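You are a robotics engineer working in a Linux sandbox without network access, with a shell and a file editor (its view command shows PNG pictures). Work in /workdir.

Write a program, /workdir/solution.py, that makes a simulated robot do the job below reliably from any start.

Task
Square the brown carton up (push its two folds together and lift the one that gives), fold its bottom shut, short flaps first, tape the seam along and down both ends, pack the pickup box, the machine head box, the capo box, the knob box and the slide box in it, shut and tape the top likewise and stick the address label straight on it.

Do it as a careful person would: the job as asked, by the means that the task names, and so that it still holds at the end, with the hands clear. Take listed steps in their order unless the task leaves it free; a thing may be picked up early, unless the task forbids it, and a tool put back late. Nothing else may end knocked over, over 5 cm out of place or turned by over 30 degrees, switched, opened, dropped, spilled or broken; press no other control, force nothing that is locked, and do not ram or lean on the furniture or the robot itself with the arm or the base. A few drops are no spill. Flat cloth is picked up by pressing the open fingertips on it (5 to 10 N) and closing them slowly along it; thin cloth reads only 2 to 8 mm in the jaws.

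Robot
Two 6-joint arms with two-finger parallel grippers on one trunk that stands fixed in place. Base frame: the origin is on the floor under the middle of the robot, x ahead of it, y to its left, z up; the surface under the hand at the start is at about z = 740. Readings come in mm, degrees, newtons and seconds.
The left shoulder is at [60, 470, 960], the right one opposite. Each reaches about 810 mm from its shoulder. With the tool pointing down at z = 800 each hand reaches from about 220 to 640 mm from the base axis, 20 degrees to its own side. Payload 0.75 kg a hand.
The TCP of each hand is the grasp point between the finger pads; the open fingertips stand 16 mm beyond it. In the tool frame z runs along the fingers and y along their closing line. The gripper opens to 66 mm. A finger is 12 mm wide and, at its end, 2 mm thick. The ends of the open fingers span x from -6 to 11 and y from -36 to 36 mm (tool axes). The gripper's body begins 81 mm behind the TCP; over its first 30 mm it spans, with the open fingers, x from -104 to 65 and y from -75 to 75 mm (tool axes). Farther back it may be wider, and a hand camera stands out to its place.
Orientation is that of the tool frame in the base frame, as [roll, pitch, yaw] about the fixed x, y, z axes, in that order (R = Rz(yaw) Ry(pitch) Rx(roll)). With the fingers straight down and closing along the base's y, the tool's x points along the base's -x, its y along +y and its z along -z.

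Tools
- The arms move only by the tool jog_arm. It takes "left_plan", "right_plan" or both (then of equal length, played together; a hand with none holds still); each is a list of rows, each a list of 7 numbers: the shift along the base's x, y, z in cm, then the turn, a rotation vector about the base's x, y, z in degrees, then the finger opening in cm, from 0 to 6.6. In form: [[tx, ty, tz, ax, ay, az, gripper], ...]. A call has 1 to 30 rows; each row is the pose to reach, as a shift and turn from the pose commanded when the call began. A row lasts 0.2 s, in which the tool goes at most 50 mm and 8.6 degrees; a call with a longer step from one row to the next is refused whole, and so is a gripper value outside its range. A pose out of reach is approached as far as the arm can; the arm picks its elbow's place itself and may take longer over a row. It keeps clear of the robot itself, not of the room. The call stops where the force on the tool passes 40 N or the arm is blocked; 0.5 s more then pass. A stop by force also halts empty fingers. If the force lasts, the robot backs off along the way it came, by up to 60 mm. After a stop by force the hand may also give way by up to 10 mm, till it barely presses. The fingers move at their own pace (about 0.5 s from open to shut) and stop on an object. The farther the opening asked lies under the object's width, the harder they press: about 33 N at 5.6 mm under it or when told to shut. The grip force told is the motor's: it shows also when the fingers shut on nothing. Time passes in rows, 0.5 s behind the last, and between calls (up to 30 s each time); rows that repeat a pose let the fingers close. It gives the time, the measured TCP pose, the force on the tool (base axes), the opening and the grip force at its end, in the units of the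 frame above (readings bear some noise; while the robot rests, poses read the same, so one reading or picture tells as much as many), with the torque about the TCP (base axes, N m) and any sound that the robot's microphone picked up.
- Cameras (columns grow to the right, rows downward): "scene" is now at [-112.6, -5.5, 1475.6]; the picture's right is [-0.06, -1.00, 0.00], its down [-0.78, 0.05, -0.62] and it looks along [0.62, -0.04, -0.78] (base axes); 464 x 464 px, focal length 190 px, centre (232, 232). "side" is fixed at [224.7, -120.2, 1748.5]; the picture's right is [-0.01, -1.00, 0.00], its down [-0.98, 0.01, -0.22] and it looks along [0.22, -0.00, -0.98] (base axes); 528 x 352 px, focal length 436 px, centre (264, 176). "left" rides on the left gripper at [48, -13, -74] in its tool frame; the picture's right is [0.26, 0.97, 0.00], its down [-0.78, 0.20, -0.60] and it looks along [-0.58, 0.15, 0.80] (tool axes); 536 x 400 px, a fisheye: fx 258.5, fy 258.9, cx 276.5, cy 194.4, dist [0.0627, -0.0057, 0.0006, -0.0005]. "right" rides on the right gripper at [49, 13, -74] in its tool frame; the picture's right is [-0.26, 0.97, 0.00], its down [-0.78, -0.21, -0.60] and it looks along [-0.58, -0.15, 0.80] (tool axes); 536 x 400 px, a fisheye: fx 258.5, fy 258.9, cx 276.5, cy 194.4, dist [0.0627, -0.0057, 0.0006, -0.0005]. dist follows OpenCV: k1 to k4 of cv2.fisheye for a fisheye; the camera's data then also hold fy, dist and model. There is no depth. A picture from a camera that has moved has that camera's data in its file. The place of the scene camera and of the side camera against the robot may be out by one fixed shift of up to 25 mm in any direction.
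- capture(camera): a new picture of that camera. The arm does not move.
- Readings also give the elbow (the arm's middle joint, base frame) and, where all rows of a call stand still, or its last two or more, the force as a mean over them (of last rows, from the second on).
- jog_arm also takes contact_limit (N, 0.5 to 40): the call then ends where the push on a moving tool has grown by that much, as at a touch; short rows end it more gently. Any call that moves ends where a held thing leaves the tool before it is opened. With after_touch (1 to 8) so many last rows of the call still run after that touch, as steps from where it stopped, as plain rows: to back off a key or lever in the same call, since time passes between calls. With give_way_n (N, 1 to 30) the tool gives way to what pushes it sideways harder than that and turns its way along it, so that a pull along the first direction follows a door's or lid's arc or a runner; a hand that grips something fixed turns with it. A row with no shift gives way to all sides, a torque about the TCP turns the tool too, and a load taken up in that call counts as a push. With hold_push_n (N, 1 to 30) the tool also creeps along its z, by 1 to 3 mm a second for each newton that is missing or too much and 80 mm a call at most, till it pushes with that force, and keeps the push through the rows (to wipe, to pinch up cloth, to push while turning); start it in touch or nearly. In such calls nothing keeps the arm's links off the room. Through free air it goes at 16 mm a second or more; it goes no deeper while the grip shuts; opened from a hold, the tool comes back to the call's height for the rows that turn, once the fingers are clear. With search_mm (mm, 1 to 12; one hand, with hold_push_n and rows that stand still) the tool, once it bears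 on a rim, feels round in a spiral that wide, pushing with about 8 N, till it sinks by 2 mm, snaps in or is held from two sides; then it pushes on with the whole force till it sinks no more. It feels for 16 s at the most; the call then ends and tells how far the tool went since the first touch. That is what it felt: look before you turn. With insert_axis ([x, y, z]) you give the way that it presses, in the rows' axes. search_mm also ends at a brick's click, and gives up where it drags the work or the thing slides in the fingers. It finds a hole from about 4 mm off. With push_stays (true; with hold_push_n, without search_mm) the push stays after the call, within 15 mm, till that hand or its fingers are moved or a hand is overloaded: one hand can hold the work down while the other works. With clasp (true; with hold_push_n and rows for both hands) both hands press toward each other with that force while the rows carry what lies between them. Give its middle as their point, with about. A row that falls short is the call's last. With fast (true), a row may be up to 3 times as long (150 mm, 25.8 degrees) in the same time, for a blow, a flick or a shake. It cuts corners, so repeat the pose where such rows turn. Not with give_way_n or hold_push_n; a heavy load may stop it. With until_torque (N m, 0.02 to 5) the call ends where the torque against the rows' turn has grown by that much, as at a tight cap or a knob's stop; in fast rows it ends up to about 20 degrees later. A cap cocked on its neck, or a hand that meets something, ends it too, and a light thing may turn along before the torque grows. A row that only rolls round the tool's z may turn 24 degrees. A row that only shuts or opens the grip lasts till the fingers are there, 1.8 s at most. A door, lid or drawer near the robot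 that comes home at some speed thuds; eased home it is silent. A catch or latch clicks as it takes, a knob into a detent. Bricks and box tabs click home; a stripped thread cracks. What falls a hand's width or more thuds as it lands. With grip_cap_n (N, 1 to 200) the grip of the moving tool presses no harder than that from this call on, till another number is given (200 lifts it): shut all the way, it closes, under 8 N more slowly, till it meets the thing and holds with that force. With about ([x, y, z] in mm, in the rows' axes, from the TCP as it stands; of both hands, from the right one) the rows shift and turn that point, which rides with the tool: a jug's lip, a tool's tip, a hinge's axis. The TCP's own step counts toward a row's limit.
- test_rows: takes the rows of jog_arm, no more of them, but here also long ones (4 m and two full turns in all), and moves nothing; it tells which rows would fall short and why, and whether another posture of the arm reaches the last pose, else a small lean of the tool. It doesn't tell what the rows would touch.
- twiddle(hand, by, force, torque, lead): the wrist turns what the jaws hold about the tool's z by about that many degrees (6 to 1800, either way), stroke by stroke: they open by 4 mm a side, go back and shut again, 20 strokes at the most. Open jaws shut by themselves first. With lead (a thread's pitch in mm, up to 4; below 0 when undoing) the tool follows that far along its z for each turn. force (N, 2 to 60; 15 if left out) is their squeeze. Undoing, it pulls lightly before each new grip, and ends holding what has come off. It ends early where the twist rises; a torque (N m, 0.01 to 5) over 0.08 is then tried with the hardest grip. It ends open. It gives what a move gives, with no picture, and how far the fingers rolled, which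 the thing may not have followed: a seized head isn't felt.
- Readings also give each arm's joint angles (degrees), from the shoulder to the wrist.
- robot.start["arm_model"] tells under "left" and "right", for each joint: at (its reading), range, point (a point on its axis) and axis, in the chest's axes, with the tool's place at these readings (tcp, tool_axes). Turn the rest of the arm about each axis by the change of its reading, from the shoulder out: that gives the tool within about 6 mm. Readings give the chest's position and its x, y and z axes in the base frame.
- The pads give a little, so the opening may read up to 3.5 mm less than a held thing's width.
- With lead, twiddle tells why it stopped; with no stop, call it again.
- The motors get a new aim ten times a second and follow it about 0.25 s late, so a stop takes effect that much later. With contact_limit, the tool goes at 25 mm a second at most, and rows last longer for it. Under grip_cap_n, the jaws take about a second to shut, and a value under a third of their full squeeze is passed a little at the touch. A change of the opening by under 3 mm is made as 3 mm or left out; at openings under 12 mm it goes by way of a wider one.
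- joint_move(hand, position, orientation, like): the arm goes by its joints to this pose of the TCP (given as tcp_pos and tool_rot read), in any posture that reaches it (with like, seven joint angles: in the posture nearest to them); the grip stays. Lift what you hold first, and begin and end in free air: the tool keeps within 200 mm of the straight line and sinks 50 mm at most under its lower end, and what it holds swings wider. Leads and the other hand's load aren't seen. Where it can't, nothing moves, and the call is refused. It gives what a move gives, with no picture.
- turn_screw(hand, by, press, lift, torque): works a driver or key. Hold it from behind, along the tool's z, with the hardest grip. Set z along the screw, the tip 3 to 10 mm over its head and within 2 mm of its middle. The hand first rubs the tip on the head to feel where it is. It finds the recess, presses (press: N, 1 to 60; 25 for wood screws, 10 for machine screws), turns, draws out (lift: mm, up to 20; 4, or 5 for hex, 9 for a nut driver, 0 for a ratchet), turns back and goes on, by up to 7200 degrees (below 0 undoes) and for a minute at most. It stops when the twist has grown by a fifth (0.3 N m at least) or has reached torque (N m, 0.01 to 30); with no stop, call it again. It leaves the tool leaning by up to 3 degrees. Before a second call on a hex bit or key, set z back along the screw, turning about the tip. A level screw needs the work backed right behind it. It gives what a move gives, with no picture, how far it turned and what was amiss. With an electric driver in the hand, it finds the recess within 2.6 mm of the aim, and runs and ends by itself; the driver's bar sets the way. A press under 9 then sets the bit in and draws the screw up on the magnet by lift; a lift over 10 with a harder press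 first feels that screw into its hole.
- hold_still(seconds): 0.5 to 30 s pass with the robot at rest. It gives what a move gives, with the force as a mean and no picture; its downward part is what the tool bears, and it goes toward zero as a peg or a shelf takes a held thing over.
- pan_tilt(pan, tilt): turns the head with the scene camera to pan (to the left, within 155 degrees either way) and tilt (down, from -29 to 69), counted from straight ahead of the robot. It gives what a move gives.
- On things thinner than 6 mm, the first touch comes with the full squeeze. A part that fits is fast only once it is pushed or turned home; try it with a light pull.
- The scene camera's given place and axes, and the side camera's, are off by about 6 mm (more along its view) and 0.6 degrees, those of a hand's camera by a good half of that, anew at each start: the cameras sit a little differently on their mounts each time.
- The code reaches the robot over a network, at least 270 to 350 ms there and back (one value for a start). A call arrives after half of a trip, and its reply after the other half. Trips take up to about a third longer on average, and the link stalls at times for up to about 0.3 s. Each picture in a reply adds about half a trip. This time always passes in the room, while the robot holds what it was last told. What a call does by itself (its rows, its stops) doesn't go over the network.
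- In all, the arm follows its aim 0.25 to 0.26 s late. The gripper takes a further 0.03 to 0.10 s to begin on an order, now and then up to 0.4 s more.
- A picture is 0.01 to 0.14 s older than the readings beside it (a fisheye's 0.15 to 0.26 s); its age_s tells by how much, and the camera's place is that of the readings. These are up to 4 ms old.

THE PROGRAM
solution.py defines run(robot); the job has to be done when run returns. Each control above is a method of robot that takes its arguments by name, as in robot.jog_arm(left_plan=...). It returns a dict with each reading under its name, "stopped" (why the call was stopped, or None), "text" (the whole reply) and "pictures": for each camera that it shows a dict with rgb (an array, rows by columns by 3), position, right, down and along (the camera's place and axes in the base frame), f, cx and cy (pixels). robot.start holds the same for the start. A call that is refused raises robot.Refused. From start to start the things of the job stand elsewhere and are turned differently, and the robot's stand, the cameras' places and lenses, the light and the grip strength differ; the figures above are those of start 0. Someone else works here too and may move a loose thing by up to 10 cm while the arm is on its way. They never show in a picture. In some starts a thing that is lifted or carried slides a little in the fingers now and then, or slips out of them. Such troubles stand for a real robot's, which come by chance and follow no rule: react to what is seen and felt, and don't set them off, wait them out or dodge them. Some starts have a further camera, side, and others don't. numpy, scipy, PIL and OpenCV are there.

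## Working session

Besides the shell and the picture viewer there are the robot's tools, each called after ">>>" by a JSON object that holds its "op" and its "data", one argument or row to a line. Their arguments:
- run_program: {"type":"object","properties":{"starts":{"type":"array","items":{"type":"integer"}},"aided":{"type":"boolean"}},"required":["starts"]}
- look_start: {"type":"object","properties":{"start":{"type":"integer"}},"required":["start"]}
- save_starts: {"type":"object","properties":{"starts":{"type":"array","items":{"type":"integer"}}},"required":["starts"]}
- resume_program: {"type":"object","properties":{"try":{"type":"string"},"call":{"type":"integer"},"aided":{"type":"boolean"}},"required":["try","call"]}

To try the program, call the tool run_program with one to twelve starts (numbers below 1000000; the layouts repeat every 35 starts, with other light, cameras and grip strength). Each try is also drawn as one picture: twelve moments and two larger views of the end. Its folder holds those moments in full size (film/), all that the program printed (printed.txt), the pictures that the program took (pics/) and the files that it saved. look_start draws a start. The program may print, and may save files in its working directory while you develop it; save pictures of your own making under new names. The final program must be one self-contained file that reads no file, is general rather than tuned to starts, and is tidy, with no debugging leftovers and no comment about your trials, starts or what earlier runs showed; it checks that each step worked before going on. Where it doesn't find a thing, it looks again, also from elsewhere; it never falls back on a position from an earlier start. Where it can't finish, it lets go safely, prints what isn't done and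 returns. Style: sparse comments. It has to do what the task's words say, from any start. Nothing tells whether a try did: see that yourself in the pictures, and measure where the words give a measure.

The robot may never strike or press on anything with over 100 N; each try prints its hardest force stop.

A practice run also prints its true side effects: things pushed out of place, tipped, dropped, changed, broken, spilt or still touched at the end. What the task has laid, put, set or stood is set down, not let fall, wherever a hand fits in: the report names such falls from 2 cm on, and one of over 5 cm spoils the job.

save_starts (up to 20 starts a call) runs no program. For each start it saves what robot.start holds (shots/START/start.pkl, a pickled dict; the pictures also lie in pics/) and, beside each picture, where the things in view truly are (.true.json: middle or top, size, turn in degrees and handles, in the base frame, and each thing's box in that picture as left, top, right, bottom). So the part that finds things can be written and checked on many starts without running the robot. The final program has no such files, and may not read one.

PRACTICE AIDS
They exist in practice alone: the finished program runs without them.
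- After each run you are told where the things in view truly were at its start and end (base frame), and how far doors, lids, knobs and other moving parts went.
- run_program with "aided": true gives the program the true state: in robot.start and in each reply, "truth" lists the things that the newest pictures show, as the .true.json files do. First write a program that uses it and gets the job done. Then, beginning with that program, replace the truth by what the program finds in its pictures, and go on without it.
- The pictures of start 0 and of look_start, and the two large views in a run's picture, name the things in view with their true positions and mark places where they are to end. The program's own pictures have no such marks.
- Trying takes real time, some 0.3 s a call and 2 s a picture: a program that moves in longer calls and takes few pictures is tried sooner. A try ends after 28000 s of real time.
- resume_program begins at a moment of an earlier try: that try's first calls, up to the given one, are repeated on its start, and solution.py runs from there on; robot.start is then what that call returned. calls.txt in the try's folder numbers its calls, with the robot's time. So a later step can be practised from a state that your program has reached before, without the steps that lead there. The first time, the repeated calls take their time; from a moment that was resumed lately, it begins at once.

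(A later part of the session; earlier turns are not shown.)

```bash
cd /workdir; cat dev/things.py dev/sight.py dev/eyes.py
```

```text
# ---------------------------------------------------------------- the things

LONG, WIDE, HIGH, FLAP, CARD = 122.0, 82.0, 101.0, 81.0, 3.3
INNER = V(120, 80)
BOXES = {"pickup box": V(88, 52, 38), "machine head box": V(96, 52, 32), "capo box": V(78, 42, 26),
         "knob box": V(56, 40, 28), "slide box": V(72, 32, 32)}
LABEL, FEEDER = V(114, 76, 0), V(118, 120, 75)
ROLLER = V(141, -50, 0)
INWARD = (EX, -EX, EY, -EY)


def cuboid(size):
    ring = np.array([(1, 1, 1), (1, -1, 1), (-1, -1, 1), (-1, 1, 1)])
    return np.array([np.roll(ring, k, 1) * side for k in range(3) for side in (1, -1)]) * np.divide(size, 2)


def drum(centre, radius, height):
    stave = cuboid((2 * radius, 0.4 * radius, height))[:4]
    return np.vstack([place(*centre, yaw) @ stave for yaw in np.arange(8) * 22.5])


class Carton:
    """Lying, its frame is on the table under the lowest wall and its open end is toward -y.
    Standing, its frame is in the middle of the upper rim. The flaps are those of the open end."""

    def __init__(self, frame, standing=False, skew=90.0, flaps=(0, 0, 0, 0), floored=False):
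        self.frame, self.standing, self.skew, self.floored = frame, standing, skew, floored
        self.flaps = np.array(flaps, float)

    @property
    def rim(self):
        if self.standing:
            return self.frame
        return self.frame @ Pose((INNER[1] * cosd(self.skew), -HIGH / 2, CARD + INNER[1] * sind(self.skew)), Rx(90))

    def faces(self):
        """Walls and flaps as rectangles, in the base frame."""
        across = INNER[1] * V(cosd(self.skew), sind(self.skew), 0)
        corner = lambda i, j: EX * INNER[0] * i + across * j
        hinges = [(corner(-1, 1), corner(-1, -1)), (corner(1, -1), corner(1, 1)),
                  (corner(-1, -1), corner(1, -1)), (corner(1, 1), corner(-1, 1))]
        faces = []
        for k, (a, b) in enumerate(hinges):
            inward, drop = np.cross(EZ, unit(b - a)), EZ * (4 if k < 2 else 0)
            a, b = a - inward * CARD / 2, b - inward * CARD / 2
            faces.append([a - drop, b - drop, b + drop - EZ * HIGH, a + drop - EZ * HIGH])
            for base, up, angle in ((-drop, EZ, self.flaps[k]), (drop - EZ * HIGH, -EZ, 90 * self.floored)):
                out = FLAP * (up * cosd(angle) + inward * sind(angle))
                c, d = a + base + unit(b - a) * 3, b + base - unit(b - a) * 3
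                faces.append([c, d, d + out, c + out])
        return self.rim @ np.array(faces)

    def skin(self):
        faces = self.faces()
        normal = np.cross(faces[:, 1] - faces[:, 0], faces[:, 2] - faces[:, 1])[:, None]
        normal *= CARD / 2 / np.linalg.norm(normal, axis=2, keepdims=True)
        return np.vstack([faces + normal, faces - normal])

    def block(self):
        points = self.frame.inv() @ self.faces().reshape(-1, 3)
        low, high = points.min(0), points.max(0)
        return self.frame @ Pose((low + high) / 2), high - low + 4


def on_flap(k, angle, radius, along=0.0, off=5.0):
    """A point over the outer face of a flap, in the rim's frame."""
    inward = INWARD[k]
    hinge = -inward * LONG - EZ * 4 + EY * along if k < 2 else -inward * WIDE + EX * along
    return hinge + radius * (EZ * cosd(angle) + inward * sind(angle)) + off * (EZ * sind(angle) - inward * cosd(angle))


def gun_at(x, z, tilt):
    """The tape gun with its roller at a place over the seam, in the rim's frame."""
    R = np.stack([-EZ, EX, -EY], 1) @ Rz(-tilt)
    return Pose(V(x, 0, z) - R @ ROLLER, R)


# ---------------------------------------------------------------- pictures

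BARE, BROWN, ORANGE, RED, YELLOW, BLUE, GREEN, PALE, DARK, HIDDEN = range(10)
# Chroma against the table's green: red minus green, yellow minus blue.
HUES = np.array([(BARE, 0, 0), (BROWN, .15, .13), (BROWN, .17, .2), (ORANGE, .23, .3), (ORANGE, .28, .4), (RED, .25, .12),
                 (RED, .42, .23), (YELLOW, .1, .24), (YELLOW, .16, .4), (BLUE, -.03, -.2), (GREEN, -.11, .01),
                 (PALE, .07, .02), (PALE, .055, -.06), (PALE, .04, -.1)], np.float32)
FINGER = np.array([(-9, -2, 19), (-9, 6, 19), (-30, 40, -45), (-40, -12, -80), (26, 44, -75), (26, -6, -75), (14, 4, 19)], float)


def votes(own, behind=(BARE,)):
    """For each kind of pixel: 1 where it shows a thing, -1 where it shows what can only lie behind it."""
    table = np.zeros(10, np.float32)
    table[list(own)], table[list(behind)] = 1, -1
    return table


def table_tint(rgb):
    pixels = rgb[::2, ::2].reshape(-1, 3) + 4.0
    r, g, b = pixels.T
    return np.median(pixels[(r < 0.95 * g) & (b < 0.88 * g) & (r > 0.7 * g) & (g > 60)], axis=0)


def sample(image, pixels, how=cv2.INTER_NEAREST):
    spots = pixels.reshape(len(pixels), -1, 2).astype(np.float32)
    return cv2.remap(image, spots, None, how).reshape(pixels.shape[:-1] + image.shape[2:])


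def edge_points(faces, count=6):
    """Points round each face, and the directions of the edges that they lie on."""
    along = (np.roll(faces, -1, 1) - faces)[:, :, None] / count + np.zeros((count, 1))
    return (faces[:, :, None] + along * (np.arange(count)[:, None] + 0.5)).reshape(-1, 3), along.reshape(-1, 3)


class View:
    """A picture, its pixels sorted by colour, with its camera."""

    def __init__(self, name, picture, tint):
        self.name = name
        u, _, vt = np.linalg.svd(np.stack([picture["right"], picture["down"], picture["along"]], 1))
        self.given = self.pose = Pose(picture["position"], u @ vt)
        self.f, self.c = V(picture["f"], picture.get("fy", picture["f"])), V(picture["cx"], picture["cy"]) - 0.5
        self.k = np.array(picture["dist"], float) if picture.get("model") == "fisheye" else None
        self.colour = ((picture["rgb"] + 4.0) / tint).astype(np.float32)
        r, g, b = cv2.split(cv2.GaussianBlur(self.colour, (0, 0), 0.7))
        light = r + g + b
        hue = np.dstack([(r - g) / light, (r + g - 2 * b) / light / 1.732])
        nearest = np.argmin([((hue - known) ** 2).sum(2) for known in HUES[:, 1:]], axis=0)
        self.kind = HUES[nearest, 0].astype(np.uint8)
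        self.kind[(self.kind == PALE) & (light < 3) | (light < 1.0)] = DARK

    def bulge(self, t):
        t2 = t * t
        return 1 + t2 * (self.k[0] + t2 * (self.k[1] + t2 * (self.k[2] + t2 * self.k[3])))

    def project(self, points):
        X = (np.asarray(points, float) - self.pose.p) @ self.pose.R
        if self.k is None:
            return X[..., :2] / np.maximum(X[..., 2:], 30) * self.f + self.c
        r = np.maximum(np.hypot(X[..., 0], X[..., 1]), 1e-9)
        t = np.arctan2(r, X[..., 2])
        return X[..., :2] * (t * self.bulge(np.minimum(t, 1.6)) / r)[..., None] * self.f + self.c

    def zoom(self, points):
        """Pixels to the millimetre."""
        return self.f[0] / np.linalg.norm(points - self.pose.p, axis=-1)

    def hide(self, balls, outlines=()):
        """Mark the dark pixels that may show the robot itself."""
        mask = np.zeros_like(self.kind)
        for ball, pixel in zip(balls, self.project(balls[:, :3])):
            if (ball[:3] - self.pose.p) @ self.pose.R[:, 2] > ball[3]:
                cv2.circle(mask, tuple(pixel.astype(int).tolist()), int((ball[3] + 18) * self.zoom(ball[:3]) * 1.15), 1, -1)
        for outline in outlines:
            cv2.fillPoly(mask, [cv2.convexHull(self.project(edge_points(outline[None])[0]).astype(np.int32))], 1)
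        self.kind[(mask > 0) & (self.kind == DARK)] = HIDDEN

    def shadow(self, faces, scale=1):
        """The pixels that some faces cover."""
        mask = np.zeros(np.multiply(self.kind.shape, scale), np.uint8)
        points, along = edge_points(faces)
        corners = (self.project(points - along / 2) + 0.5) * scale - 0.5
        for polygon in np.round(corners * 16).astype(np.int32).reshape(len(faces), -1, 2):
            cv2.fillPoly(mask, [polygon], 1, shift=4)
        return mask

    def cover(self, faces, vote):
        """The area by which a shape covers more of its colour than of the background."""
        return vote[self.kind[self.shadow(faces) > 0]].sum() / self.zoom(faces.mean((0, 1))) ** 2

    def edges(self, faces, vote, reach):
        """Pair the points on a shape's outline with the edges seen near them.
        Gives their numbers, normals, edge pixels and weights, and the weight of those that the picture belies."""
        points, along = edge_points(faces)
        pixels = self.project(points)
        within = np.all((pixels > 4) & (pixels < V(*self.kind.shape[::-1]) - 5), axis=1)
        if not within.any():
            return None
        step = (self.project(points + along * 0.01) - pixels) * 100
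        length = np.linalg.norm(step, axis=1) + 1e-9
        normal = step[:, ::-1] * V(1, -1) / length[:, None]
        beside = sample(self.shadow(faces, 3), (pixels[:, None] + normal[:, None] * V(-0.8, 0.8)[:, None]) * 3 + 1)
        index = np.flatnonzero(within & (beside[:, 0] != beside[:, 1]))
        if not len(index):
            return None
        pixels, normal = pixels[index], normal[index] * np.where(beside[index, :1], 1, -1)
        weight = np.minimum(length[index] / 10, 1.5)
        line = lambda t: pixels[:, None] + normal[:, None] * t[..., None]
        seen = sample(vote[self.kind], line(np.arange(-reach - 4, reach + 5)))
        runs = np.lib.stride_tricks.sliding_window_view(seen, 4, axis=1).mean(2)
        inner, outer = runs[:, :-5], runs[:, 5:]
        merit = np.where((inner > 0.45) & (outer < -0.7), inner - outer - np.abs(np.arange(-reach, reach + 1)) * 0.03, -9)
        found, at = merit.max(1) > -9, merit.argmax(1) - reach
        belied = ~found & ((inner[:, reach] < -0.7) | (outer[:, reach] > 0.7))
        colours = sample(self.colour, line(at[:, None] + np.arange(-2.5, 3)), cv2.INTER_LINEAR)
        colours -= colours[:, -1:]
        share = np.clip((colours * colours[:, :1]).sum(2) / ((colours[:, :1] ** 2).sum(2) + 1e-6), 0, 1)
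        edge = line((at - 3 + share.sum(1))[:, None])[:, 0]
        return index[found], normal[found], edge[found], weight[found], weight[belied].sum()


def fit(model, spread, views, reaches=(16, 9, 5, 3, 3), start=None):
    """Match shapes to their outlines in some views. model(x) gives the shapes as (faces, votes) and may move the views;
    spread is how far each x is likely to be from zero. Gives x and the weights of the outline that is met and missed."""
    x = np.zeros(len(spread)) if start is None else start / spread
    for reach in reaches:
        shapes, pairs, missed = model(x * spread), [], 0.0
        firsts = np.cumsum([0] + [faces.size * 2 for faces, _ in shapes])
        for view in views:
            found = [(first, view.edges(*shape, reach)) for first, shape in zip(firsts, shapes)]
            found = [(first + edges[0], *edges[1:]) for first, edges in found if edges]
            if found:
                missed += sum(edges[4] for edges in found)
                pairs.append((view, *(np.concatenate(column) for column in list(zip(*found))[:4])))
        if not pairs:
            return x * spread, 0.0, 0.0

        def gaps(x):
            points = np.vstack([edge_points(faces)[0] for faces, _ in model(x * spread)])
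            return np.concatenate([((view.project(points[index]) - edge) * normal).sum(1) for view, index, normal, edge, _ in pairs])

        gap, weight = gaps(x), np.concatenate([pair[4] for pair in pairs])
        slope = np.column_stack([(gaps(x + nudge) - gap) * 1e3 for nudge in np.eye(len(x)) * 1e-3])
        step = np.zeros(len(x))
        for soft in (reach / 1.5, reach / 3, reach / 4):
            heavy = slope.T * weight / (1 + ((gap + slope @ step) / soft) ** 2)
            step = -np.linalg.solve(heavy @ slope + np.eye(len(x)), heavy @ gap + x)
        x = x + step
    near = np.abs(gap + slope @ step) < 1.8
    model(x * spread)
    return x * spread, weight[near].sum(), missed + weight[~near].sum()


# ---------------------------------------------------------------- finding the things

CARTON_VOTES = votes([BROWN], (BARE, PALE))
LABEL_VOTES = votes([PALE], (BARE, DARK, BROWN, ORANGE))
GUN_VOTES = votes([RED, ORANGE])
FINGER_VOTES = votes([DARK, HIDDEN], range(DARK))
BOX_VOTES = dict(zip(BOXES, (votes([kind]) for kind in (DARK, RED, BLUE, YELLOW, GREEN))))
FINGERTIP = np.array([(-1.5, 0, 16), (8.7, 0.2, 16), (14.8, 15.5, -16), (-12.2, 2.7, -16)])
GRID = np.dstack(np.meshgrid(np.arange(150.0, 900, 5), np.arange(-900.0, 600, 5), [0.0], indexing="ij"))
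CAMERAS = ("scene", "side", "left", "right")
# How far the cameras' mounts, and the arms' joints and feet, may be off.
ERRORS = np.r_[[12, 12, 12, .5, .5, .5] * 2, [3, 3, 3, .25, .25, .25] * 2, [.8, .8, .8, 2.5, 2.5, 2.5, 4, 4, 4] * 2]


def slid(pose, x):
    return pose @ place(x[0], x[1], 0, x[2])


def both_fingers(points, opening):
    return np.array([(points + EY * opening / 2) * V(1, side, 1) for side in (1, -1)])


def tally(views, vote, z):
    """A map of the table: the mean vote of the views on each point at a height."""
    total, count = 0.0, 0.5
    for view in views:
        kind = sample(view.kind + 1, view.project(GRID + EZ * z))
        total = total + np.r_[0, vote][kind]
        count = count + ((kind > 0) & (kind != HIDDEN + 1))
    return total / count


def peaks(chart, size, count):
    """The places on a map that stand out most as blobs of a size."""
    chart = ndimage.gaussian_filter(chart, size / 20) - ndimage.gaussian_filter(np.maximum(chart, 0), size / 6)
    tops = chart == ndimage.maximum_filter(chart, int(size / 5))
    return GRID[tops][np.argsort(-chart[tops])[:count]]


def locate(shape, vote, guesses, views, reaches=(16, 9, 5, 3, 3)):
    """The best match of a thing that rests on something, from some first guesses: (pose, outline met, outline missed)."""
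    def match(guess, reaches):
        x, met, missed = fit(lambda x: [(slid(guess, x) @ shape, vote)], V(25, 25, 15), views, reaches)
        return slid(guess, x), met, missed
    if len(guesses) > 1:
        guesses = [max((match(guess, reaches[:-1]) for guess in guesses), key=lambda m: m[1] - m[2])[0]]
    return match(guesses[0], reaches)


class Eyes:
    def __init__(self, rig):
        self.rig, self.room, self.arms = rig, rig.room, {arm.name: arm for arm in rig.arms}
        pictures = rig.robot.start["pictures"]
        self.tints = {name: table_tint(picture["rgb"]) for name, picture in pictures.items()}
        self.fixed = [name for name in CAMERAS[:2] if name in pictures]
        self.lens = {name: arm.raw.inv() @ V(*pictures[name]["position"]) for name, arm in self.arms.items()}
        self.mounts = {name: Pose() for name in CAMERAS}
        self.boxes, self.sizes = {}, dict(BOXES)
        self.carton = self.label = self.gun = self.gun_home = self.free = None

    def see(self, *names):
        views = []
        for name in names:
            view = View(name, self.rig.robot.capture(camera=name)["pictures"][name], self.tints[name])
            fingers, arm = (), self.arms.get(name)
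            if arm:
                view.q, view.opening, view.tool = arm.q_now, arm.width, arm.raw
                fingers = arm.now @ both_fingers(FINGER, arm.width)
            self.seat(view)
            view.hide(np.vstack([other.balls(other.q_now)[:11 if other is arm else None] for other in self.rig.arms]), fingers)
            views.append(view)
        return views

    def seat(self, view):
        view.pose = view.given @ self.mounts[view.name]
        if view.name in self.arms:
            arm = self.arms[view.name]
            view.pose = arm.true(view.q) @ arm.fk(view.q).inv() @ view.pose

    def eye(self, arm):
        return arm.aim @ self.lens[arm.name]

    def facing(self, arm, eye, target, roll):
        """The tool pose that puts a hand's camera at a point, with the target clear of the fingers."""
        sight = Pose(self.lens[arm.name], axes(V(-0.3, 0.08 * arm.side, 0.95), x=EX))
        return Pose(eye, axes(target - eye, x=-EZ) @ Rz(roll)) @ sight.inv()

    def aim(self, arm, target, eyes):
        rolls = (0, 30, -30, 60, -60, 90, -90, 135, -135, 180)
        self.rig.begin(arm, [[[self.facing(arm, eye, target, roll)]] for eye in eyes for roll in rolls], 66)

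    # -- the survey

    def tour(self, arm, targets, dice):
        """Pictures from a hand in many postures."""
        low, high = (V(200, -40, 990), V(500, 380, 1130)) if arm.side > 0 else (V(200, -620, 990), V(520, -60, 1130))
        other, views = self.rig.other(arm), []
        for _ in range(400):
            eye, target = dice.uniform(low, high), targets[len(views) % len(targets)]
            if len(views) < 9 and np.linalg.norm(eye - target) < 480:
                pose = self.facing(arm, eye, target, 100 * len(views) + dice.uniform(-40, 40))
                cost, _, q = self.rig.choose(arm, [[[pose]]], (), other.balls(other.q))
                if cost < 8:
                    self.rig.travel(arm, q, 66)
                    views += self.see(arm.name)
        return views

    def adjust(self, x, views):
        self.mounts = {name: Pose(x[k:k + 3], turn(x[k + 3:k + 6])) for name, k in zip(CAMERAS, range(0, 24, 6))}
        for arm, k in zip(self.rig.arms, (24, 33)):
            arm.offset, arm.shift = x[k:k + 6], x[k + 6:k + 9]
        for view in views:
            self.seat(view)

    def calibrate(self, views, things, reaches, errors):
        """Fit the errors of the cameras and arms, and the places of some things: (pose, shape, votes) each."""
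        closeups = [copy(view) for name in self.arms for view in [view for view in views if view.name == name][::3]]
        tips = [(view, Pose(V(0, 0, 5000 * (k + 1))) @ view.tool.inv() @ view.given) for k, view in enumerate(closeups)]

        def model(x):
            self.adjust(x, views)
            for view, mount in tips:
                view.pose = mount @ self.mounts[view.name]
            return [(slid(pose, x[42 + 3 * k:]) @ shape, vote) for k, (pose, shape, vote) in enumerate(things)]
        x, met, missed = fit(model, np.r_[ERRORS, [20, 20, 5] * len(things)], views, reaches, np.r_[errors, [0] * 3 * len(things)])
        return x[:42], [slid(thing[0], x[42 + 3 * k:]) for k, thing in enumerate(things)], met / (met + missed + 1)
```

```bash
cd /workdir; cat dev/plans.py
```

```text
# ---------------------------------------------------------------- plans: ways to do a move, each a list of legs

def inside(frame, plans):
    return [[[frame @ pose for pose in leg] for leg in plan] for plan in plans]


def stop_plans(flat):
    """Shut fingers stand on the table against the carton's left fold."""
    def plan(head, roll):
        at = lambda s, z, lean: resting(V(s - LONG, 0, z), pointing(head, lean, roll), 0)
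        return [[at(-16, 70, 32), at(-16, 14, 32)], [at(-16, -5, 32), at(10, -5, 32)], [at(6, -5, 41)], [at(-25, 15, 38)]]
    return inside(flat, [plan(head, roll) for head in (0, -12, 12, -24, 24) for roll in (90, -90)])


def prise_plans(flat, squeeze):
    """Open fingers push the right fold in and lift it."""
    def plan(lean):
        at = lambda x, z: resting(V(x, 0, z), pointing(180, lean), 66)
        end = LONG + 2 * WIDE
        arc = lambda skew, more: at(LONG + 2 * WIDE * cosd(skew) - more, 2 * WIDE * sind(skew) - 6)
        return [[at(end + 16, 70), at(end + 16, 14)], [at(end + 16, -4), at(end - 18, -3)],
                [at(end - squeeze + 8, 12), at(end - squeeze, 26), arc(18, squeeze), arc(30, squeeze - 12), arc(42, 20)],
                [arc(skew, 14) for skew in (56, 70, 85)], [arc(60, 0), arc(40, -10), arc(30, -40)]]
    return inside(flat, [plan(lean) for lean in (49, 45, 53)])


def cradle_plans(tube, skew):
    """Open fingers take the upper right edge, bring it upright and bear down on it."""
    def plan(head, roll):
        def at(angle, deep, down=0.0):
            R = pointing(180 + head, min(55, 90 - angle / 2), roll)
            return tip(V(LONG + 163 * cosd(angle), 0, CARD + 163 * sind(angle) - down) + R[:, 2] * deep, R)
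        arc = [at(angle, 24, max(0, angle - 50) * 0.2) for angle in np.linspace(min(skew + 8, 88), 90, 5)]
        firm = arc[-1] + V(6, 0, -9)
        return [[at(skew, -30) + EZ * 50, at(skew, -25)], [at(skew, 15), *arc, firm],
                [firm + V(6, 0, 12), firm + V(18, 0, 24), firm + V(60, 0, 55)]]
    return inside(tube, [plan(head, roll) for head in (0, 8, -8) for roll in (90, -90)])


def crease_plans(tube):
    """Shut fingers fold the left short flap in, which then keeps the tube square."""
    def plan(head, lean, roll):
        R = pointing(head, lean, roll)
        at = lambda a: tip(V(-LONG + 55 * sind(a) - 7 * cosd(a), 4 - HIGH / 2 - 55 * cosd(a) - 7 * sind(a), 80), R)
        return [[at(-25) + V(-35, 0, 70), at(-25) - EX * 15], [at(a) for a in (-15, 10, 35, 60, 80, 100, 118)],
                [at(80), at(40), at(5), at(-25) + V(-35, 0, 70)]]
    return inside(tube, [plan(head, lean, roll) for head in (55, 42, 65, 30) for lean in (68, 60)
                         for roll in (0, 90, -90, 180)])


def upend_plans(carton, goal):
    """Pinch the upper long flap of the lying carton and stand the carton on its other end."""
    middle = Pose((0, 0, -HIGH / 2))
    start, end = carton.rim @ middle, goal @ middle
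    height = TABLE + (128 if carton.floored else 175)
    level = lambda pose, z: Pose(V(*pose.p[:2], z), pose.R)
    carry = [start + EZ * 25] + [level(start.toward(end, t), height) for t in (0.25, 0.5, 0.75)] + [end + EZ * 24, end + EZ * 10]

    def plan(slant, side, pitch):
        hold = Pose((WIDE * cosd(carton.skew), WIDE * sind(carton.skew), HIGH / 2 + 50),
                    axes(V(-sind(slant), 0, -cosd(slant)), y=EY * side))
        grip = start @ hold.turned(-EX * pitch, hold.p)
        return [[grip @ Pose((0, 0, -62 / cosd(slant / 1.3)))], [grip], [pose @ hold for pose in carry], [end @ hold],
                [end @ hold + EZ * 75]]
    return [plan(slant, side, pitch) for pitch in (0, 10) for slant in (0, 18, -18, 32, -32, 44) for side in (1, -1)]


def short_flap_plans(rim):
    """The upper of two open fingers folds the left short flap."""
    def plan(lean, roll):
        at = lambda a: finger(on_flap(0, a, 66 * cosd(lean) - 1, 20, 3), pointing(0, lean, roll), EZ)
        return [[at(-20) + EZ * 70, at(-20)], [at(a) for a in (0, 20, 40, 60, 75, 90)], [at(60), at(20) + V(-30, 0, 25)]]
    return inside(rim, [plan(lean, roll) for lean in (42, 38, 34) for roll in (90, -90)])


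def wedge_plans(rim):
    """Open fingers fold the right short flap, then hold both down from the gap between them."""
    def plan(head, y):
        R = pointing(head, 0)
        at = lambda a: tip(on_flap(1, a, 66, y, 3) - EX * 34, R)
        return [[at(-24) + EZ * 45, at(-24)], [at(a) for a in (0, 20, 40, 60, 75, 90)],
                [tip(V(x, y, z), R) for x, z in ((12, -11), (-14, -13), (-3, -27))], [tip(V(10, y + 10, 95), R)]]
    return inside(rim, [plan(head, 44) for head in (90, -90)])


def near_flap_plans(rim, angle):
    """One of two open fingers folds the near long flap and bears down on it."""
    def plan(head, lean):
        at = lambda a, r, roll: finger(on_flap(2, a, r, -80), Rx(roll) @ pointing(head, lean), EY)
        fold = [at(*key) for key in ((0, 64, 0), (20, 64, 5), (40, 64, 10), (60, 62, 15), (75, 60, 20), (90, 60, 24))]
        return [[at(angle - 28, 64, 0) + V(-45, 0, 25), at(angle - 28, 64, 0)], fold + [fold[-1] - EZ * 19],
                [fold[-1] + V(0, -15, 75)]]
    return inside(rim, [plan(head, lean) for head in (0, -10, 10, -20) for lean in (45, 38, 52)])


def far_flap_plans(rim, angle):
    """Shut fingers draw the far long flap down."""
    def plan(head, lean):
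        R = pointing(head, lean, head - 90)
        at = lambda a: tip(on_flap(3, a, 62, -60, 6), R)
        return [[tip(V(-30, 110 - angle, 100), R), at(angle - 30)], [at(a) for a in (0, 20, 40, 60, 75, 90)] + [at(90) - EZ * 10],
                [at(70), at(35) + EZ * 20, tip(V(20, 70, 110), R)]]
    return inside(rim, [plan(head, lean) for head, lean in ((130, 25), (125, 30), (120, 35), (145, 25), (160, 30))])


def span_plans(rim):
    """Open fingers press both long flaps down across the seam."""
    def plan(head, lean, roll):
        at = lambda z: tip(V(-30, 0, z), pointing(head, lean, roll))
        return [[at(100), at(72)], [at(30), at(-25)], [at(45)]]
    return inside(rim, [plan(head, lean, roll) for roll in (0, 180) for lean in (45, 38, 52) for head in (0, -10, 10)])


def steady_plans(rim):
    """Shut fingers bear on the carton's top beside the gun's way."""
    def plan(x, head, lean, roll):
        at = lambda z: tip(V(x, 60, z), pointing(head, lean, roll))
        return [[at(45)], [at(-18)], [at(60)]]
    return inside(rim, [plan(x, head, lean, roll) for x in (-60, -30) for head in (-50, -35, -65)
                        for lean in (55, 45) for roll in (90, -90, 0)])


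TAPE_WAY = [[(165, 45, 15), (165, -52, 15), (140, -52, 15)], [(96, -52, 15), (96, -34, 15)],
            [(96, -5, 15), (116, 4, 15), (124, 14, 15), (121, 22, 15), (111, 21, 15), (106, 3, 15), (32, 3, 12)],
            [(-40, 3, -12), (-100, 3, -38), (-122, 3, -50), (-138, 4, -52), (-138, -4, -52), (-118, -12, -52), (-112, -30, -52),
             (-110, -55, -52)], [(-150, -55, -52), (-180, 0, -30), (-190, 85, 0)]]


def tape_plans(rim, hold):
    return inside(rim, [[[gun_at(*key) @ hold for key in leg] for leg in TAPE_WAY]])


def clasp_plans(arm, start, end, quarter):
    """One hand's part in moving the carton between two hands that press on its end walls."""
    def frame(t, z):
        yaw = start.yaw + wrap(end.yaw - start.yaw) * t
        return Pose(V(*(start.p + (end.p - start.p) * t)[:2], z), Rz(yaw) @ Rx(-quarter * t))
    high = TABLE + 166
    heights = [start.p[2] + 18, high - 8, high, high, high, high - 25, end.p[2] + 15] if quarter else [start.p[2] + 8] * 7
    carry = list(map(frame, (0, 0.1, 0.3, 0.5, 0.7, 0.9, 1), heights))

    def plan(slant, bias, roll):
        up = Rx(bias + quarter / 2) @ EZ
        R = axes(EX * arm.side * cosd(slant) - up * sind(slant), x=-up) @ Rz(roll)
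        hand = lambda off: tip(-EX * arm.side * (LONG + 2 + off + 3 * sind(slant)), R)
        first, last = frame(0, start.p[2]), frame(1, end.p[2])
        return [[first @ hand(30) + EZ * 40, first @ hand(18)], [first @ hand(-14)], [pose @ hand(-14) for pose in carry],
                [last @ hand(-14)], [last @ hand(25), last @ hand(50) + EZ * 30]]
    return [plan(slant, bias, roll) for bias in (0, 15, -15, 28, -28) for slant in ((46, 52) if quarter else (40, 32, 25))
            for roll in (90, -90)]


def spread_plans(arm, rim, angle):
    """Each hand bends one long flap outward from within."""
    k, heads, leans = (3, (0, -12, 12), (33, 38, 28)) if arm.side > 0 else (2, (90, 105, 120), (22, 30, 15))

    def plan(head, lean, roll):
        at = lambda a: tip(on_flap(k, a, 66, -20, -4), pointing(head, lean, roll))
        return [[at(angle + 13) + EZ * 60, at(angle + 13)], [at(a) for a in (-2, -16, -30, -45)], [at(-25), at(-8) + EZ * 45]]
    return inside(rim, [plan(head, lean, roll) for roll in (0, 180, 90, -90) for lean in leans for head in heads
                        if roll != 180 or k == 2])


def drag_plans(arm, start, end, x):
    """Fingertips press on the flat carton and take it along."""
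    way = [start.toward(end, t) for t in (0.25, 0.5, 0.75, 1)]
    spot = V(x, 0, 9)
    lag = 7 * unit(end @ spot - start @ spot + EZ * 1e-6)

    def plan(head, lean, roll):
        R = pointing(heading((start @ spot + end @ spot) / 2 - arm.shoulder) + head, lean, roll)
        at = lambda frame, z: tip(frame @ spot + EZ * z, R)
        return [[at(start, 75), at(start, 15)], [at(start, -9)], [at(frame, -9) + lag for frame in way],
                [at(end, -6), at(end, 75)]]
    return [plan(head, lean, roll) for lean in (8, 16, 24) for head in (0, 30, -30) for roll in (0, 180)]


def box_holds(size, packing=False):
    """Ways to take a box across its width, the plainest first, as the tool in the box's frame."""
    most = min(16, size[0] / 2 - 18)
    if packing:
        keys = [(lean, 180, -most) for lean in (0, 10, 18)]
    else:
        keys = [(lean, roll, 8 * sind(lean)) for lean in (0, 14, 28, 40) for roll in (0, 180)]
        keys += [(40, 0, -most / 2), (45, 0, -most / 2), (45, 180, -most / 2), (50, 0, -most / 2)]
    return [place(0, 0, 0, end) @ tip(V(x, 0, size[2] / 2 - 17), pointing(0, lean, roll))
            for lean, roll, x in keys for end in (0, 180)]


def rake_plans(arm, box, size, hook):
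    """Shut fingers draw a far box nearer: by the far edge of one end, which also turns it, or else by its top."""
    out = unit((box.p - arm.shoulder) * V(1, 1, 0))
    x, y, _ = box.R.T @ out

    def plan(end, head, lean):
        R = pointing(heading(out) + head, lean)
        point = box @ V(end * (size[0] / 2 - 11), np.sign(y) * (size[1] / 2 if hook else 4), size[2] / 2)
        at = lambda ahead, z: tip(point + out * ahead + EZ * z, R)
        first, depth = (24, -8) if hook else (4, -5)
        return [[at(first, 75), at(first, 20)], [at(first, depth)], [at(first - 68, depth)], [at(first - 62, 70)]]
    ends = [end for end in (-np.sign(x), np.sign(x)) if end * x < 0.3]
    return [plan(end, head, lean) for end in ends for lean in (42, 47, 51, 35) for head in (0, 12, -12)
            if abs(y) > 0.5 or not hook]


def finger_balls(tool, opening):
    points = [(0, side * (opening / 2 + out), z) for side in (1, -1) for out, z in ((2, 10), (7, -8))]
    return np.column_stack([tool @ np.array(points), [5, 9] * 2])


def gun_plans(gun):
    def plan(lean):
        tool = gun @ Pose((-52, -18.4, 0), pointing(0, lean, 180))
        return [[tool + EZ * 100, tool + EZ * 50], [tool + EZ * 2], [tool + EZ * 80, tool + EZ * 150]]
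    return [plan(lean) for lean in (48, 44, 53, 40)]


def label_holds():
    return [tip(V(17 - LABEL[0] / 2, 0, 0), pointing(0, 63, roll) @ Ry(skew))
            for skew in (0, 15, -15, 30, -30) for roll in (90, -90)]


def peel_plan(label, hold):
    at = lambda back, z: label @ (hold + V(-back, 0, z))
    return [[at(70, 50), at(40, 3)], [at(0, 3)], [at(10, 6), at(60, 20), at(105, 40), at(115, 130)]]


def lay_plan(spot, hold):
    """The drooping label meets the carton with its free end first."""
    at = lambda ahead, z: spot @ (hold + V(ahead, 0, z))
    return [[at(27, 110), at(27, 80)], [at(27, 64), at(18, 50), at(8, 32), at(2, 16), at(0, 6)], [at(-18, 11), at(-50, 16), at(-90, 70)]]


def dab_plans(spot, xs):
    """Shut fingertips press the label down, a strip at a time; a wipe would drag the carton along."""
    def plan(head, lean, roll):
        at = lambda x, z: tip(V(x, 0, z), pointing(head, lean, roll))
        return [[at(xs[0] + 25, 70), at(xs[0], 25)], [at(x, z) for x in xs for z in (12, -8, 12)][:-1], [at(xs[-1], 70)]]
    return inside(spot, [plan(head, lean, roll) for head in (150, 180, 120) for lean in (30, 20, 40) for roll in (0, 90, -90)])
```

```bash
cd /workdir; sed -n 1,330p dev/job.py
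```

```text
# ---------------------------------------------------------------- the job

WORK, LYING = place(378, -182, 0, -52), place(452, -170, TABLE, -66)
GUN_BALLS = np.array([(25, 7, 0, 62), (141, -50, 0, 30), (90, -30, 0, 35), (-130, -18, 0, 20)], float)
STACKS = (("machine head box", "capo box", "knob box"), ("pickup box", "slide box"))


class Job:
    def __init__(self, robot):
        self.rig = Rig(robot)
        self.left, self.right = self.rig.arms
        self.room, self.eyes = self.rig.room, Eyes(self.rig)
        self.hold, self.packed = None, {}

    @property
    def carton(self):
        return self.eyes.carton

    def steps(self):
        return [("find the things", self.survey), ("make room", self.make_room), ("square the carton up", self.square),
                ("stand it bottom up", self.upend), ("fold the bottom shut", self.fold_shut), ("tape the bottom", self.tape),
                ("turn it on its side", self.turn_on_side), ("stand it upright", self.upend), ("spread the flaps", self.spread),
                ("pack the boxes", self.pack), ("fold the top shut", self.fold_shut), ("tape the top", self.tape),
                ("stick the label on", self.label)]

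    # -- small means

    def retry(self, action, times, failure):
        """Repeat an action till it tells that its aim is reached."""
        for attempt in range(times):
            try:
                if action(attempt):
                    return
            except Mishap as mishap:
                print("trying again:", mishap)
                log('MISHAP', mishap)
                self.draw_back()
        raise Trouble(failure)

    def draw_back(self):
        for arm in self.rig.arms:
            for way in (EZ * 70 - arm.aim.R[:, 2] * 40, EZ * 70, -arm.aim.R[:, 2] * 60):
                if arm.aim.p[2] < 1020 and arm.follow(dense([arm.aim, arm.aim + way])):
                    with suppress(Mishap):
                        self.rig.move({arm: arm.aim + way}, step=12)
                    break

    def stand_back(self, *arms):
        for arm in arms or self.rig.arms:
            eye = V(340, 240, 1090) if arm is self.left else V(330, -560, 1130)
            if np.linalg.norm(self.eyes.eye(arm) - eye) > 60 or arm.grip < 66:
                self.eyes.aim(arm, WORK @ V(0, 0, 830), [eye, eye + V(-30, 30 * arm.side, 20)])

    def together(self, ways, **options):
        """Both hands through their legs at once, whatever the legs' lengths."""
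        count = max(map(len, ways.values()))
        self.rig.move({arm: [way[min(k, len(way) - 1)] for k in range(count)] for arm, way in ways.items()}, **options)

    def heard(self):
        return re.findall(r"rip|snap", " ".join(self.rig.sounds))

    def survey(self):
        self.eyes.survey()

    # -- the small boxes

    def outline(self, pose, size, ends=0.0, sides=0.0):
        """Points all over a box's top, with margins, as balls without size."""
        points = [(x * (size[0] / 2 + ends), y * (size[1] / 2 + sides), size[2] / 2 - 8)
                  for x in np.linspace(-1, 1, 5) for y in np.linspace(-1, 1, 4)]
        return np.column_stack([pose @ np.array(points), np.zeros(len(points))])

    def spots(self, name, centre, zones=()):
        """Free places for a box on the table, the nearest to a point first."""
        size = self.eyes.sizes[name]
        blocks = [block for other, block in self.room.items() if other not in ("table", "stand", name)]
        fingers = [(box, V(36, self.eyes.sizes[other][1] + 44, 80)) for other, box in self.eyes.boxes.items() if other != name]
        gaps, clear = gauge(blocks), gauge(blocks + fingers + list(zones))
        grid = [V(x, y, TABLE + size[2] / 2) for x in range(240, 620, 15) for y in range(-150, 500, 15)]
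        for point in sorted(grid, key=lambda p: np.linalg.norm(p[:2] - centre)):
            if clear(V(*point, size[1] / 2)[None])[0] > 0:
                for spot in (place(*point, yaw) for yaw in range(0, 360, 30)):
                    outline = self.outline(spot, size, 6, 6)
                    if (clear(outline).min() > 3 and gaps(self.outline(spot, size, -20, 20)).min() > 3
                            and self.eyes.bare(outline)):
                        yield spot

    def reachable(self, arm, tool, name, limit=28, ignore=(), height=85):
        return bool(arm.postures(tool)) and self.rig.rate(arm, [tool + EZ * height, tool], ("table", name, *ignore))[0] < limit

    def pickable(self, name, arm, box=None, limit=28, packing=False):
        """The holds by which an arm can take a box, those with room for the fingers first."""
        box, size = box or self.eyes.boxes[name], self.eyes.sizes[name]
        gaps = self.room.gauge(("table", name))
        rooms = [(gaps(finger_balls(box @ hold, min(66, size[1] + 24))).min(), hold) for hold in box_holds(size, packing)]
        for room, hold in sorted(rooms, key=lambda pair: pair[0] < 3):
            if room > -4 and self.reachable(arm, box @ hold, name, limit):
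                yield hold

    def carry(self, name, arm, hold, goal, ignore=()):
        """Take a box and set it down where goal() tells. False where it lies elsewhere than was thought."""
        size, box, rig = self.eyes.sizes[name], self.eyes.boxes[name], self.rig
        rig.begin(arm, [[[box @ hold + EZ * 85, box @ hold]]], min(66, size[1] + 24), ("table", name))
        rig.settle(arm)
        seen = self.eyes.look_at_box(name, arm)
        if seen is None or seen.gap(box)[0] > 25 or seen.gap(box)[1] > 20:
            return False
        rig.move({arm: seen @ hold + EZ * 32})
        rig.settle(arm)
        rig.move({arm: seen @ hold}, step=8)
        if DRY: globals()["HELD"] = size[1]
        width = rig.fingers(arm, 0)
        note(self, 'gripped ' + name, arm)
        if not size[1] - 7 < width < size[1] + 6:
            rig.fingers(arm, 66)
            raise Mishap(f"the {name} isn't gripped")
        del self.room[name]
        arm.load = 0.1
        arm.cargo = np.column_stack([hold.inv() @ (V(-1, 0, 1)[:, None] * EX * (size[0] - size[1]) / 2), [size[1] * 0.65] * 3])
        try:
            rig.move({arm: arm.aim + EZ * 85}, step=16, carrying=True)
            tool = goal() @ hold
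            rig.begin(arm, [[[tool + EZ * (968 - tool.p[2] if ignore else 70), tool + EZ * 20]]], None,
                      ("table", *ignore), carrying=True)
            rig.settle(arm)
            if arm.width < size[1] - 9:
                raise Mishap(f"the {name} slipped out")
            tool = goal(arm) @ self.eyes.box_in_hand(name, arm, hold)
            rig.move({arm: tool + EZ * 22}, step=12, carrying=True)
            rig.settle(arm)
            note(self, 'over', arm)
            rig.move({arm: tool - EZ * 2}, step=5, carrying=True)
            note(self, 'down', arm)
        finally:
            if arm.width < size[1] - 9 or arm.now.p[2] < TABLE + 110:
                arm.load, arm.cargo = 0.0, np.zeros((0, 4))
        self.eyes.put_box(name, arm.now @ hold.inv())
        rig.fingers(arm, min(66, size[1] + 16))
        rig.move({arm: arm.aim + EZ * (968 - arm.aim.p[2] if ignore else 70)}, step=15)
        return True

    def relocate(self, name, centre, zones=(), suits=None):
        """Move a box to a free place on the table with whichever arm can."""
        suits = suits or (lambda spot: any(self.pickable(name, self.left, spot, 16)))
        for arm in self.rig.arms:
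            holds = list(islice(self.pickable(name, arm), 6))
            for spot in islice(self.spots(name, centre, zones), 400) if holds else ():
                hold = next((hold for hold in holds if self.reachable(arm, spot @ hold, name, 22)), None)
                if hold and suits(spot):
                    log('relocate', name, arm.name, self.eyes.boxes[name].p, spot.p, spot.yaw)
                    self.stand_back(self.rig.other(arm))
                    self.carry(name, arm, hold, lambda *_: spot)
                    return True
        return False

    def rake(self, name):
        """Draw a box nearer that neither hand can take."""
        box, size, rig, ignore = self.eyes.boxes[name], self.eyes.sizes[name], self.rig, ("table", name)
        for hook, arm in product((True, False), rig.arms):
            plan = rig.choose(arm, rake_plans(arm, box, size, hook), ignore)[1]
            if plan:
                self.stand_back(rig.other(arm))
                rig.begin(arm, [plan], 66, ignore)
                seen = self.eyes.look_at_box(name, arm)
                if seen and seen.gap(box)[0] < 12:
                    near, down, pull, leave = rig.begin(arm, rake_plans(arm, seen, size, hook), 0, ignore)
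                    rig.move({arm: near[1]})
                    rig.settle(arm)
                    rig.move({arm: down + pull + leave}, step=6)
                    self.eyes.put_box(name, seen + (pull[0].p - down[0].p) * 0.7)
                return True
        return False

    def clear(self, zones):
        """Bring the boxes out of some zones and within the left hand's reach."""
        def step(_):
            self.eyes.look_at_boxes()
            gaps = gauge(zones)
            room = {name: gaps(self.outline(box, self.eyes.sizes[name])).min() for name, box in self.eyes.boxes.items()}
            far = [name for name in room if not any(self.pickable(name, self.left))]
            names = [name for name in sorted(room, key=room.get, reverse=True) if room[name] < 0 or name in far]
            log('in the way', names, [(n, self.eyes.boxes[n].p, round(self.eyes.boxes[n].yaw)) for n in far])
            return not (any(self.relocate(name, V(380, 260), zones) for name in names)
                        or any(self.relocate(name, V(300, 20)) for name in far)
                        or any(self.rake(name) for name in far))
        self.retry(step, 20, "the boxes are in the carton's way")

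    # -- squaring up

    def flat_spot(self):
        """A place for the flat carton, near to where it is, at which both hands can open it."""
        now, ignore = self.carton.frame, ("table", "carton", *BOXES)
        gaps = self.room.gauge(ignore + ("stand",))
        edge = np.array([(x, y, 5) for x in np.linspace(-LONG, LONG + 2 * WIDE, 9) for y in np.linspace(-133, 133, 7)])
        moved = lambda spot: np.linalg.norm(spot @ edge - now @ edge, axis=1).mean()
        spots = [now] + [place(x, y, TABLE, yaw) for x in range(370, 451, 20) for y in range(-250, 21, 15)
                         for yaw in (np.clip(now.yaw, -100, -76), -88, -76)]
        best = (np.inf, None)
        for spot in sorted(spots, key=moved):
            cost = moved(spot) / 12 + (0 if spot is now else 4)
            if cost < best[0] and gaps(np.column_stack([spot @ edge, np.zeros(len(edge))])).min() > (0 if spot is now else 14):
                for arm, plans in ((self.left, stop_plans(spot)), (self.right, prise_plans(spot, 44)),
                                   (self.left, crease_plans(spot)),
                                   (self.right, upend_plans(Carton(spot, skew=86), WORK + EZ * 922))):
                    if cost < best[0]:
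                        cost += self.rig.choose(arm, plans, ignore)[0]
                best = min(best, (cost, spot), key=lambda b: b[0])
        if best[1] is None:
            raise Trouble("there is no place to open the carton")
        log('flat spot', best[0], now.p, now.yaw, best[1].p, best[1].yaw)
        return best[1]

    def make_room(self):
        start, goal = self.carton.frame, self.flat_spot()
        zones = [(start.toward(goal, t) @ Pose((WIDE, 0, 0)), (440, 300, 200)) for t in np.linspace(0, 1, 5)]
        zones += [(goal @ Pose((-LONG - 30, 0, 0)), (70, 70, 200)), (WORK + EZ * TABLE, (330, 250, 200)),
                  (goal @ Pose((-LONG - 100, 0, 140)), (160, 110, 200))]
        self.clear(zones)

        def step(attempt):
            self.stand_back()
            now = self.eyes.look_at_carton().frame
            gap, twist = now.gap(goal)
            if gap < 12 + 3 * attempt and twist < 5 + attempt:
                return True
            self.drag(now, goal, twist > 4 + attempt)
        self.retry(step, 7, "the flat carton doesn't slide")

    def drag(self, start, goal, turning):
        rig, ignore = self.rig, ("table", "carton")
        goal = start.toward(goal, min(1, 35 / max(start.gap(goal)[1], 1)))
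        plans = {self.left: drag_plans(self.left, start, goal, -70), self.right: drag_plans(self.right, start, goal, 190)}
        if not turning or any(rig.choose(arm, plans[arm], ignore)[1] is None for arm in plans):
            middle = V(WIDE, 0, 0)
            goal = start + (goal @ middle - start @ middle)
            plans = {self.right: drag_plans(self.right, start, goal, WIDE)}
        legs = {arm: rig.begin(arm, plans[arm], 40, ignore) for arm in plans}
        for k, step in enumerate((20, 5, 8, 12)):
            rig.move({arm: legs[arm][k] for arm in legs}, step=step)
            note(self, f'drag{k}', *legs)
        self.eyes.expect(frame=goal)

    def square(self):
        def step(attempt):
            self.stand_back()
            skew = self.eyes.look_at_carton().skew
            if skew > 78:
                return True
            self.prise(attempt) if skew < 22 else self.crease()
        self.retry(step, 8, "the carton doesn't square up")

    def set_stop(self, plans, grip):
        """The left hand's stop and the right hand's start, both from a close look."""
        rig, ignore = self.rig, ("table", "carton")
        for first in (True, False):
            frame = self.carton.frame
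            stop = rig.begin(self.left, stop_plans(frame), 0, ignore)
            legs = rig.begin(self.right, plans(frame), grip, ignore)
            rig.settle(*rig.arms)
            if first and self.eyes.look_at_carton().frame.gap(frame)[0] < 1.5:
                break
        rig.move({self.left: stop[0][1], self.right: legs[0][1]}, step=12)
        rig.settle(*rig.arms)
        return stop, legs

    def prise(self, attempt):
        rig, left, right = self.rig, self.left, self.right
        stop, (_, touch, lift, swing, leave) = self.set_stop(lambda frame: prise_plans(frame, 44 + 4 * min(attempt, 3)), 66)
        rig.move({left: stop[1], right: touch}, step=4)
        note(self, 'touch', left, right)
        rig.move({right: lift}, step=4)
        note(self, 'lifted', left, right)
        if (right.now.p - right.aim.p) @ self.carton.frame.R[:, 0] < 30:
            self.together({left: stop[2], right: swing}, step=8)
            note(self, 'swung', left, right)
            self.carton.skew = 42.0
        else:
            leave = lift[::-1] + [touch[0] + EZ * 10]
        rig.move({right: leave}, step=10)
        rig.move({left: [stop[3][0], stop[0][0]], right: [right.aim + EZ * 15, right.aim + EZ * 60]}, step=12)

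    def crease(self):
        rig, left, right = self.rig, self.left, self.right
        stop, (_, cradle, leave) = self.set_stop(lambda frame: cradle_plans(frame, self.carton.skew), 45)
        rig.move({left: [stop[1][0], stop[2][0]]}, step=4)
        rig.move({right: cradle}, step=6)
        note(self, 'cradled', left, right)
        rig.move({left: [stop[3][0], stop[3][0] + EZ * 60]}, step=10)
        self.eyes.expect(skew=90)
        rig.begin(left, crease_plans(self.carton.frame), 0, ("carton",))
        rig.settle(left)
        tube = self.eyes.look_at_carton()
        if abs(tube.skew - 90) < 12:
            near, fold, back = rig.begin(left, crease_plans(tube.frame), 0, ("carton",))
            rig.move({left: near + fold}, step=8)
            note(self, 'creased', left, right)
            rig.move({left: back}, step=12)
            self.eyes.expect(skew=86, flaps=(50, 0, 0, 0))
        rig.move({right: leave}, step=5)

    # -- turning it

    def upend(self):
        rig, arm = self.rig, self.right

        def step(_):
            carton = self.find_carton()
            if carton.standing:
                return True
            goal = WORK + EZ * (TABLE + HIGH + (CARD / 2 if carton.floored else FLAP))
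            back, (pinch,), carry, (down,), leave = rig.begin(arm, upend_plans(carton, goal), 34, ("carton",))
            rig.settle(arm)
            rig.move({arm: pinch}, step=10)
            if not 0.5 < rig.fingers(arm, 0) < 7 and not DRY:
                rig.fingers(arm, 34)
                rig.move({arm: back})
                return False
            arm.load = 0.1
            rig.move({arm: carry}, step=10, swing=4)
            note(self, 'upended', arm)
            rig.move({arm: down - EZ * 2}, step=4)
            arm.load = 0.0
            rig.fingers(arm, 34)
            self.eyes.expect(frame=goal, standing=True)
            rig.move({arm: leave}, step=12)
        self.retry(step, 4, "the carton isn't stood on end")

    def clasp(self, start, end, quarter=0):
```

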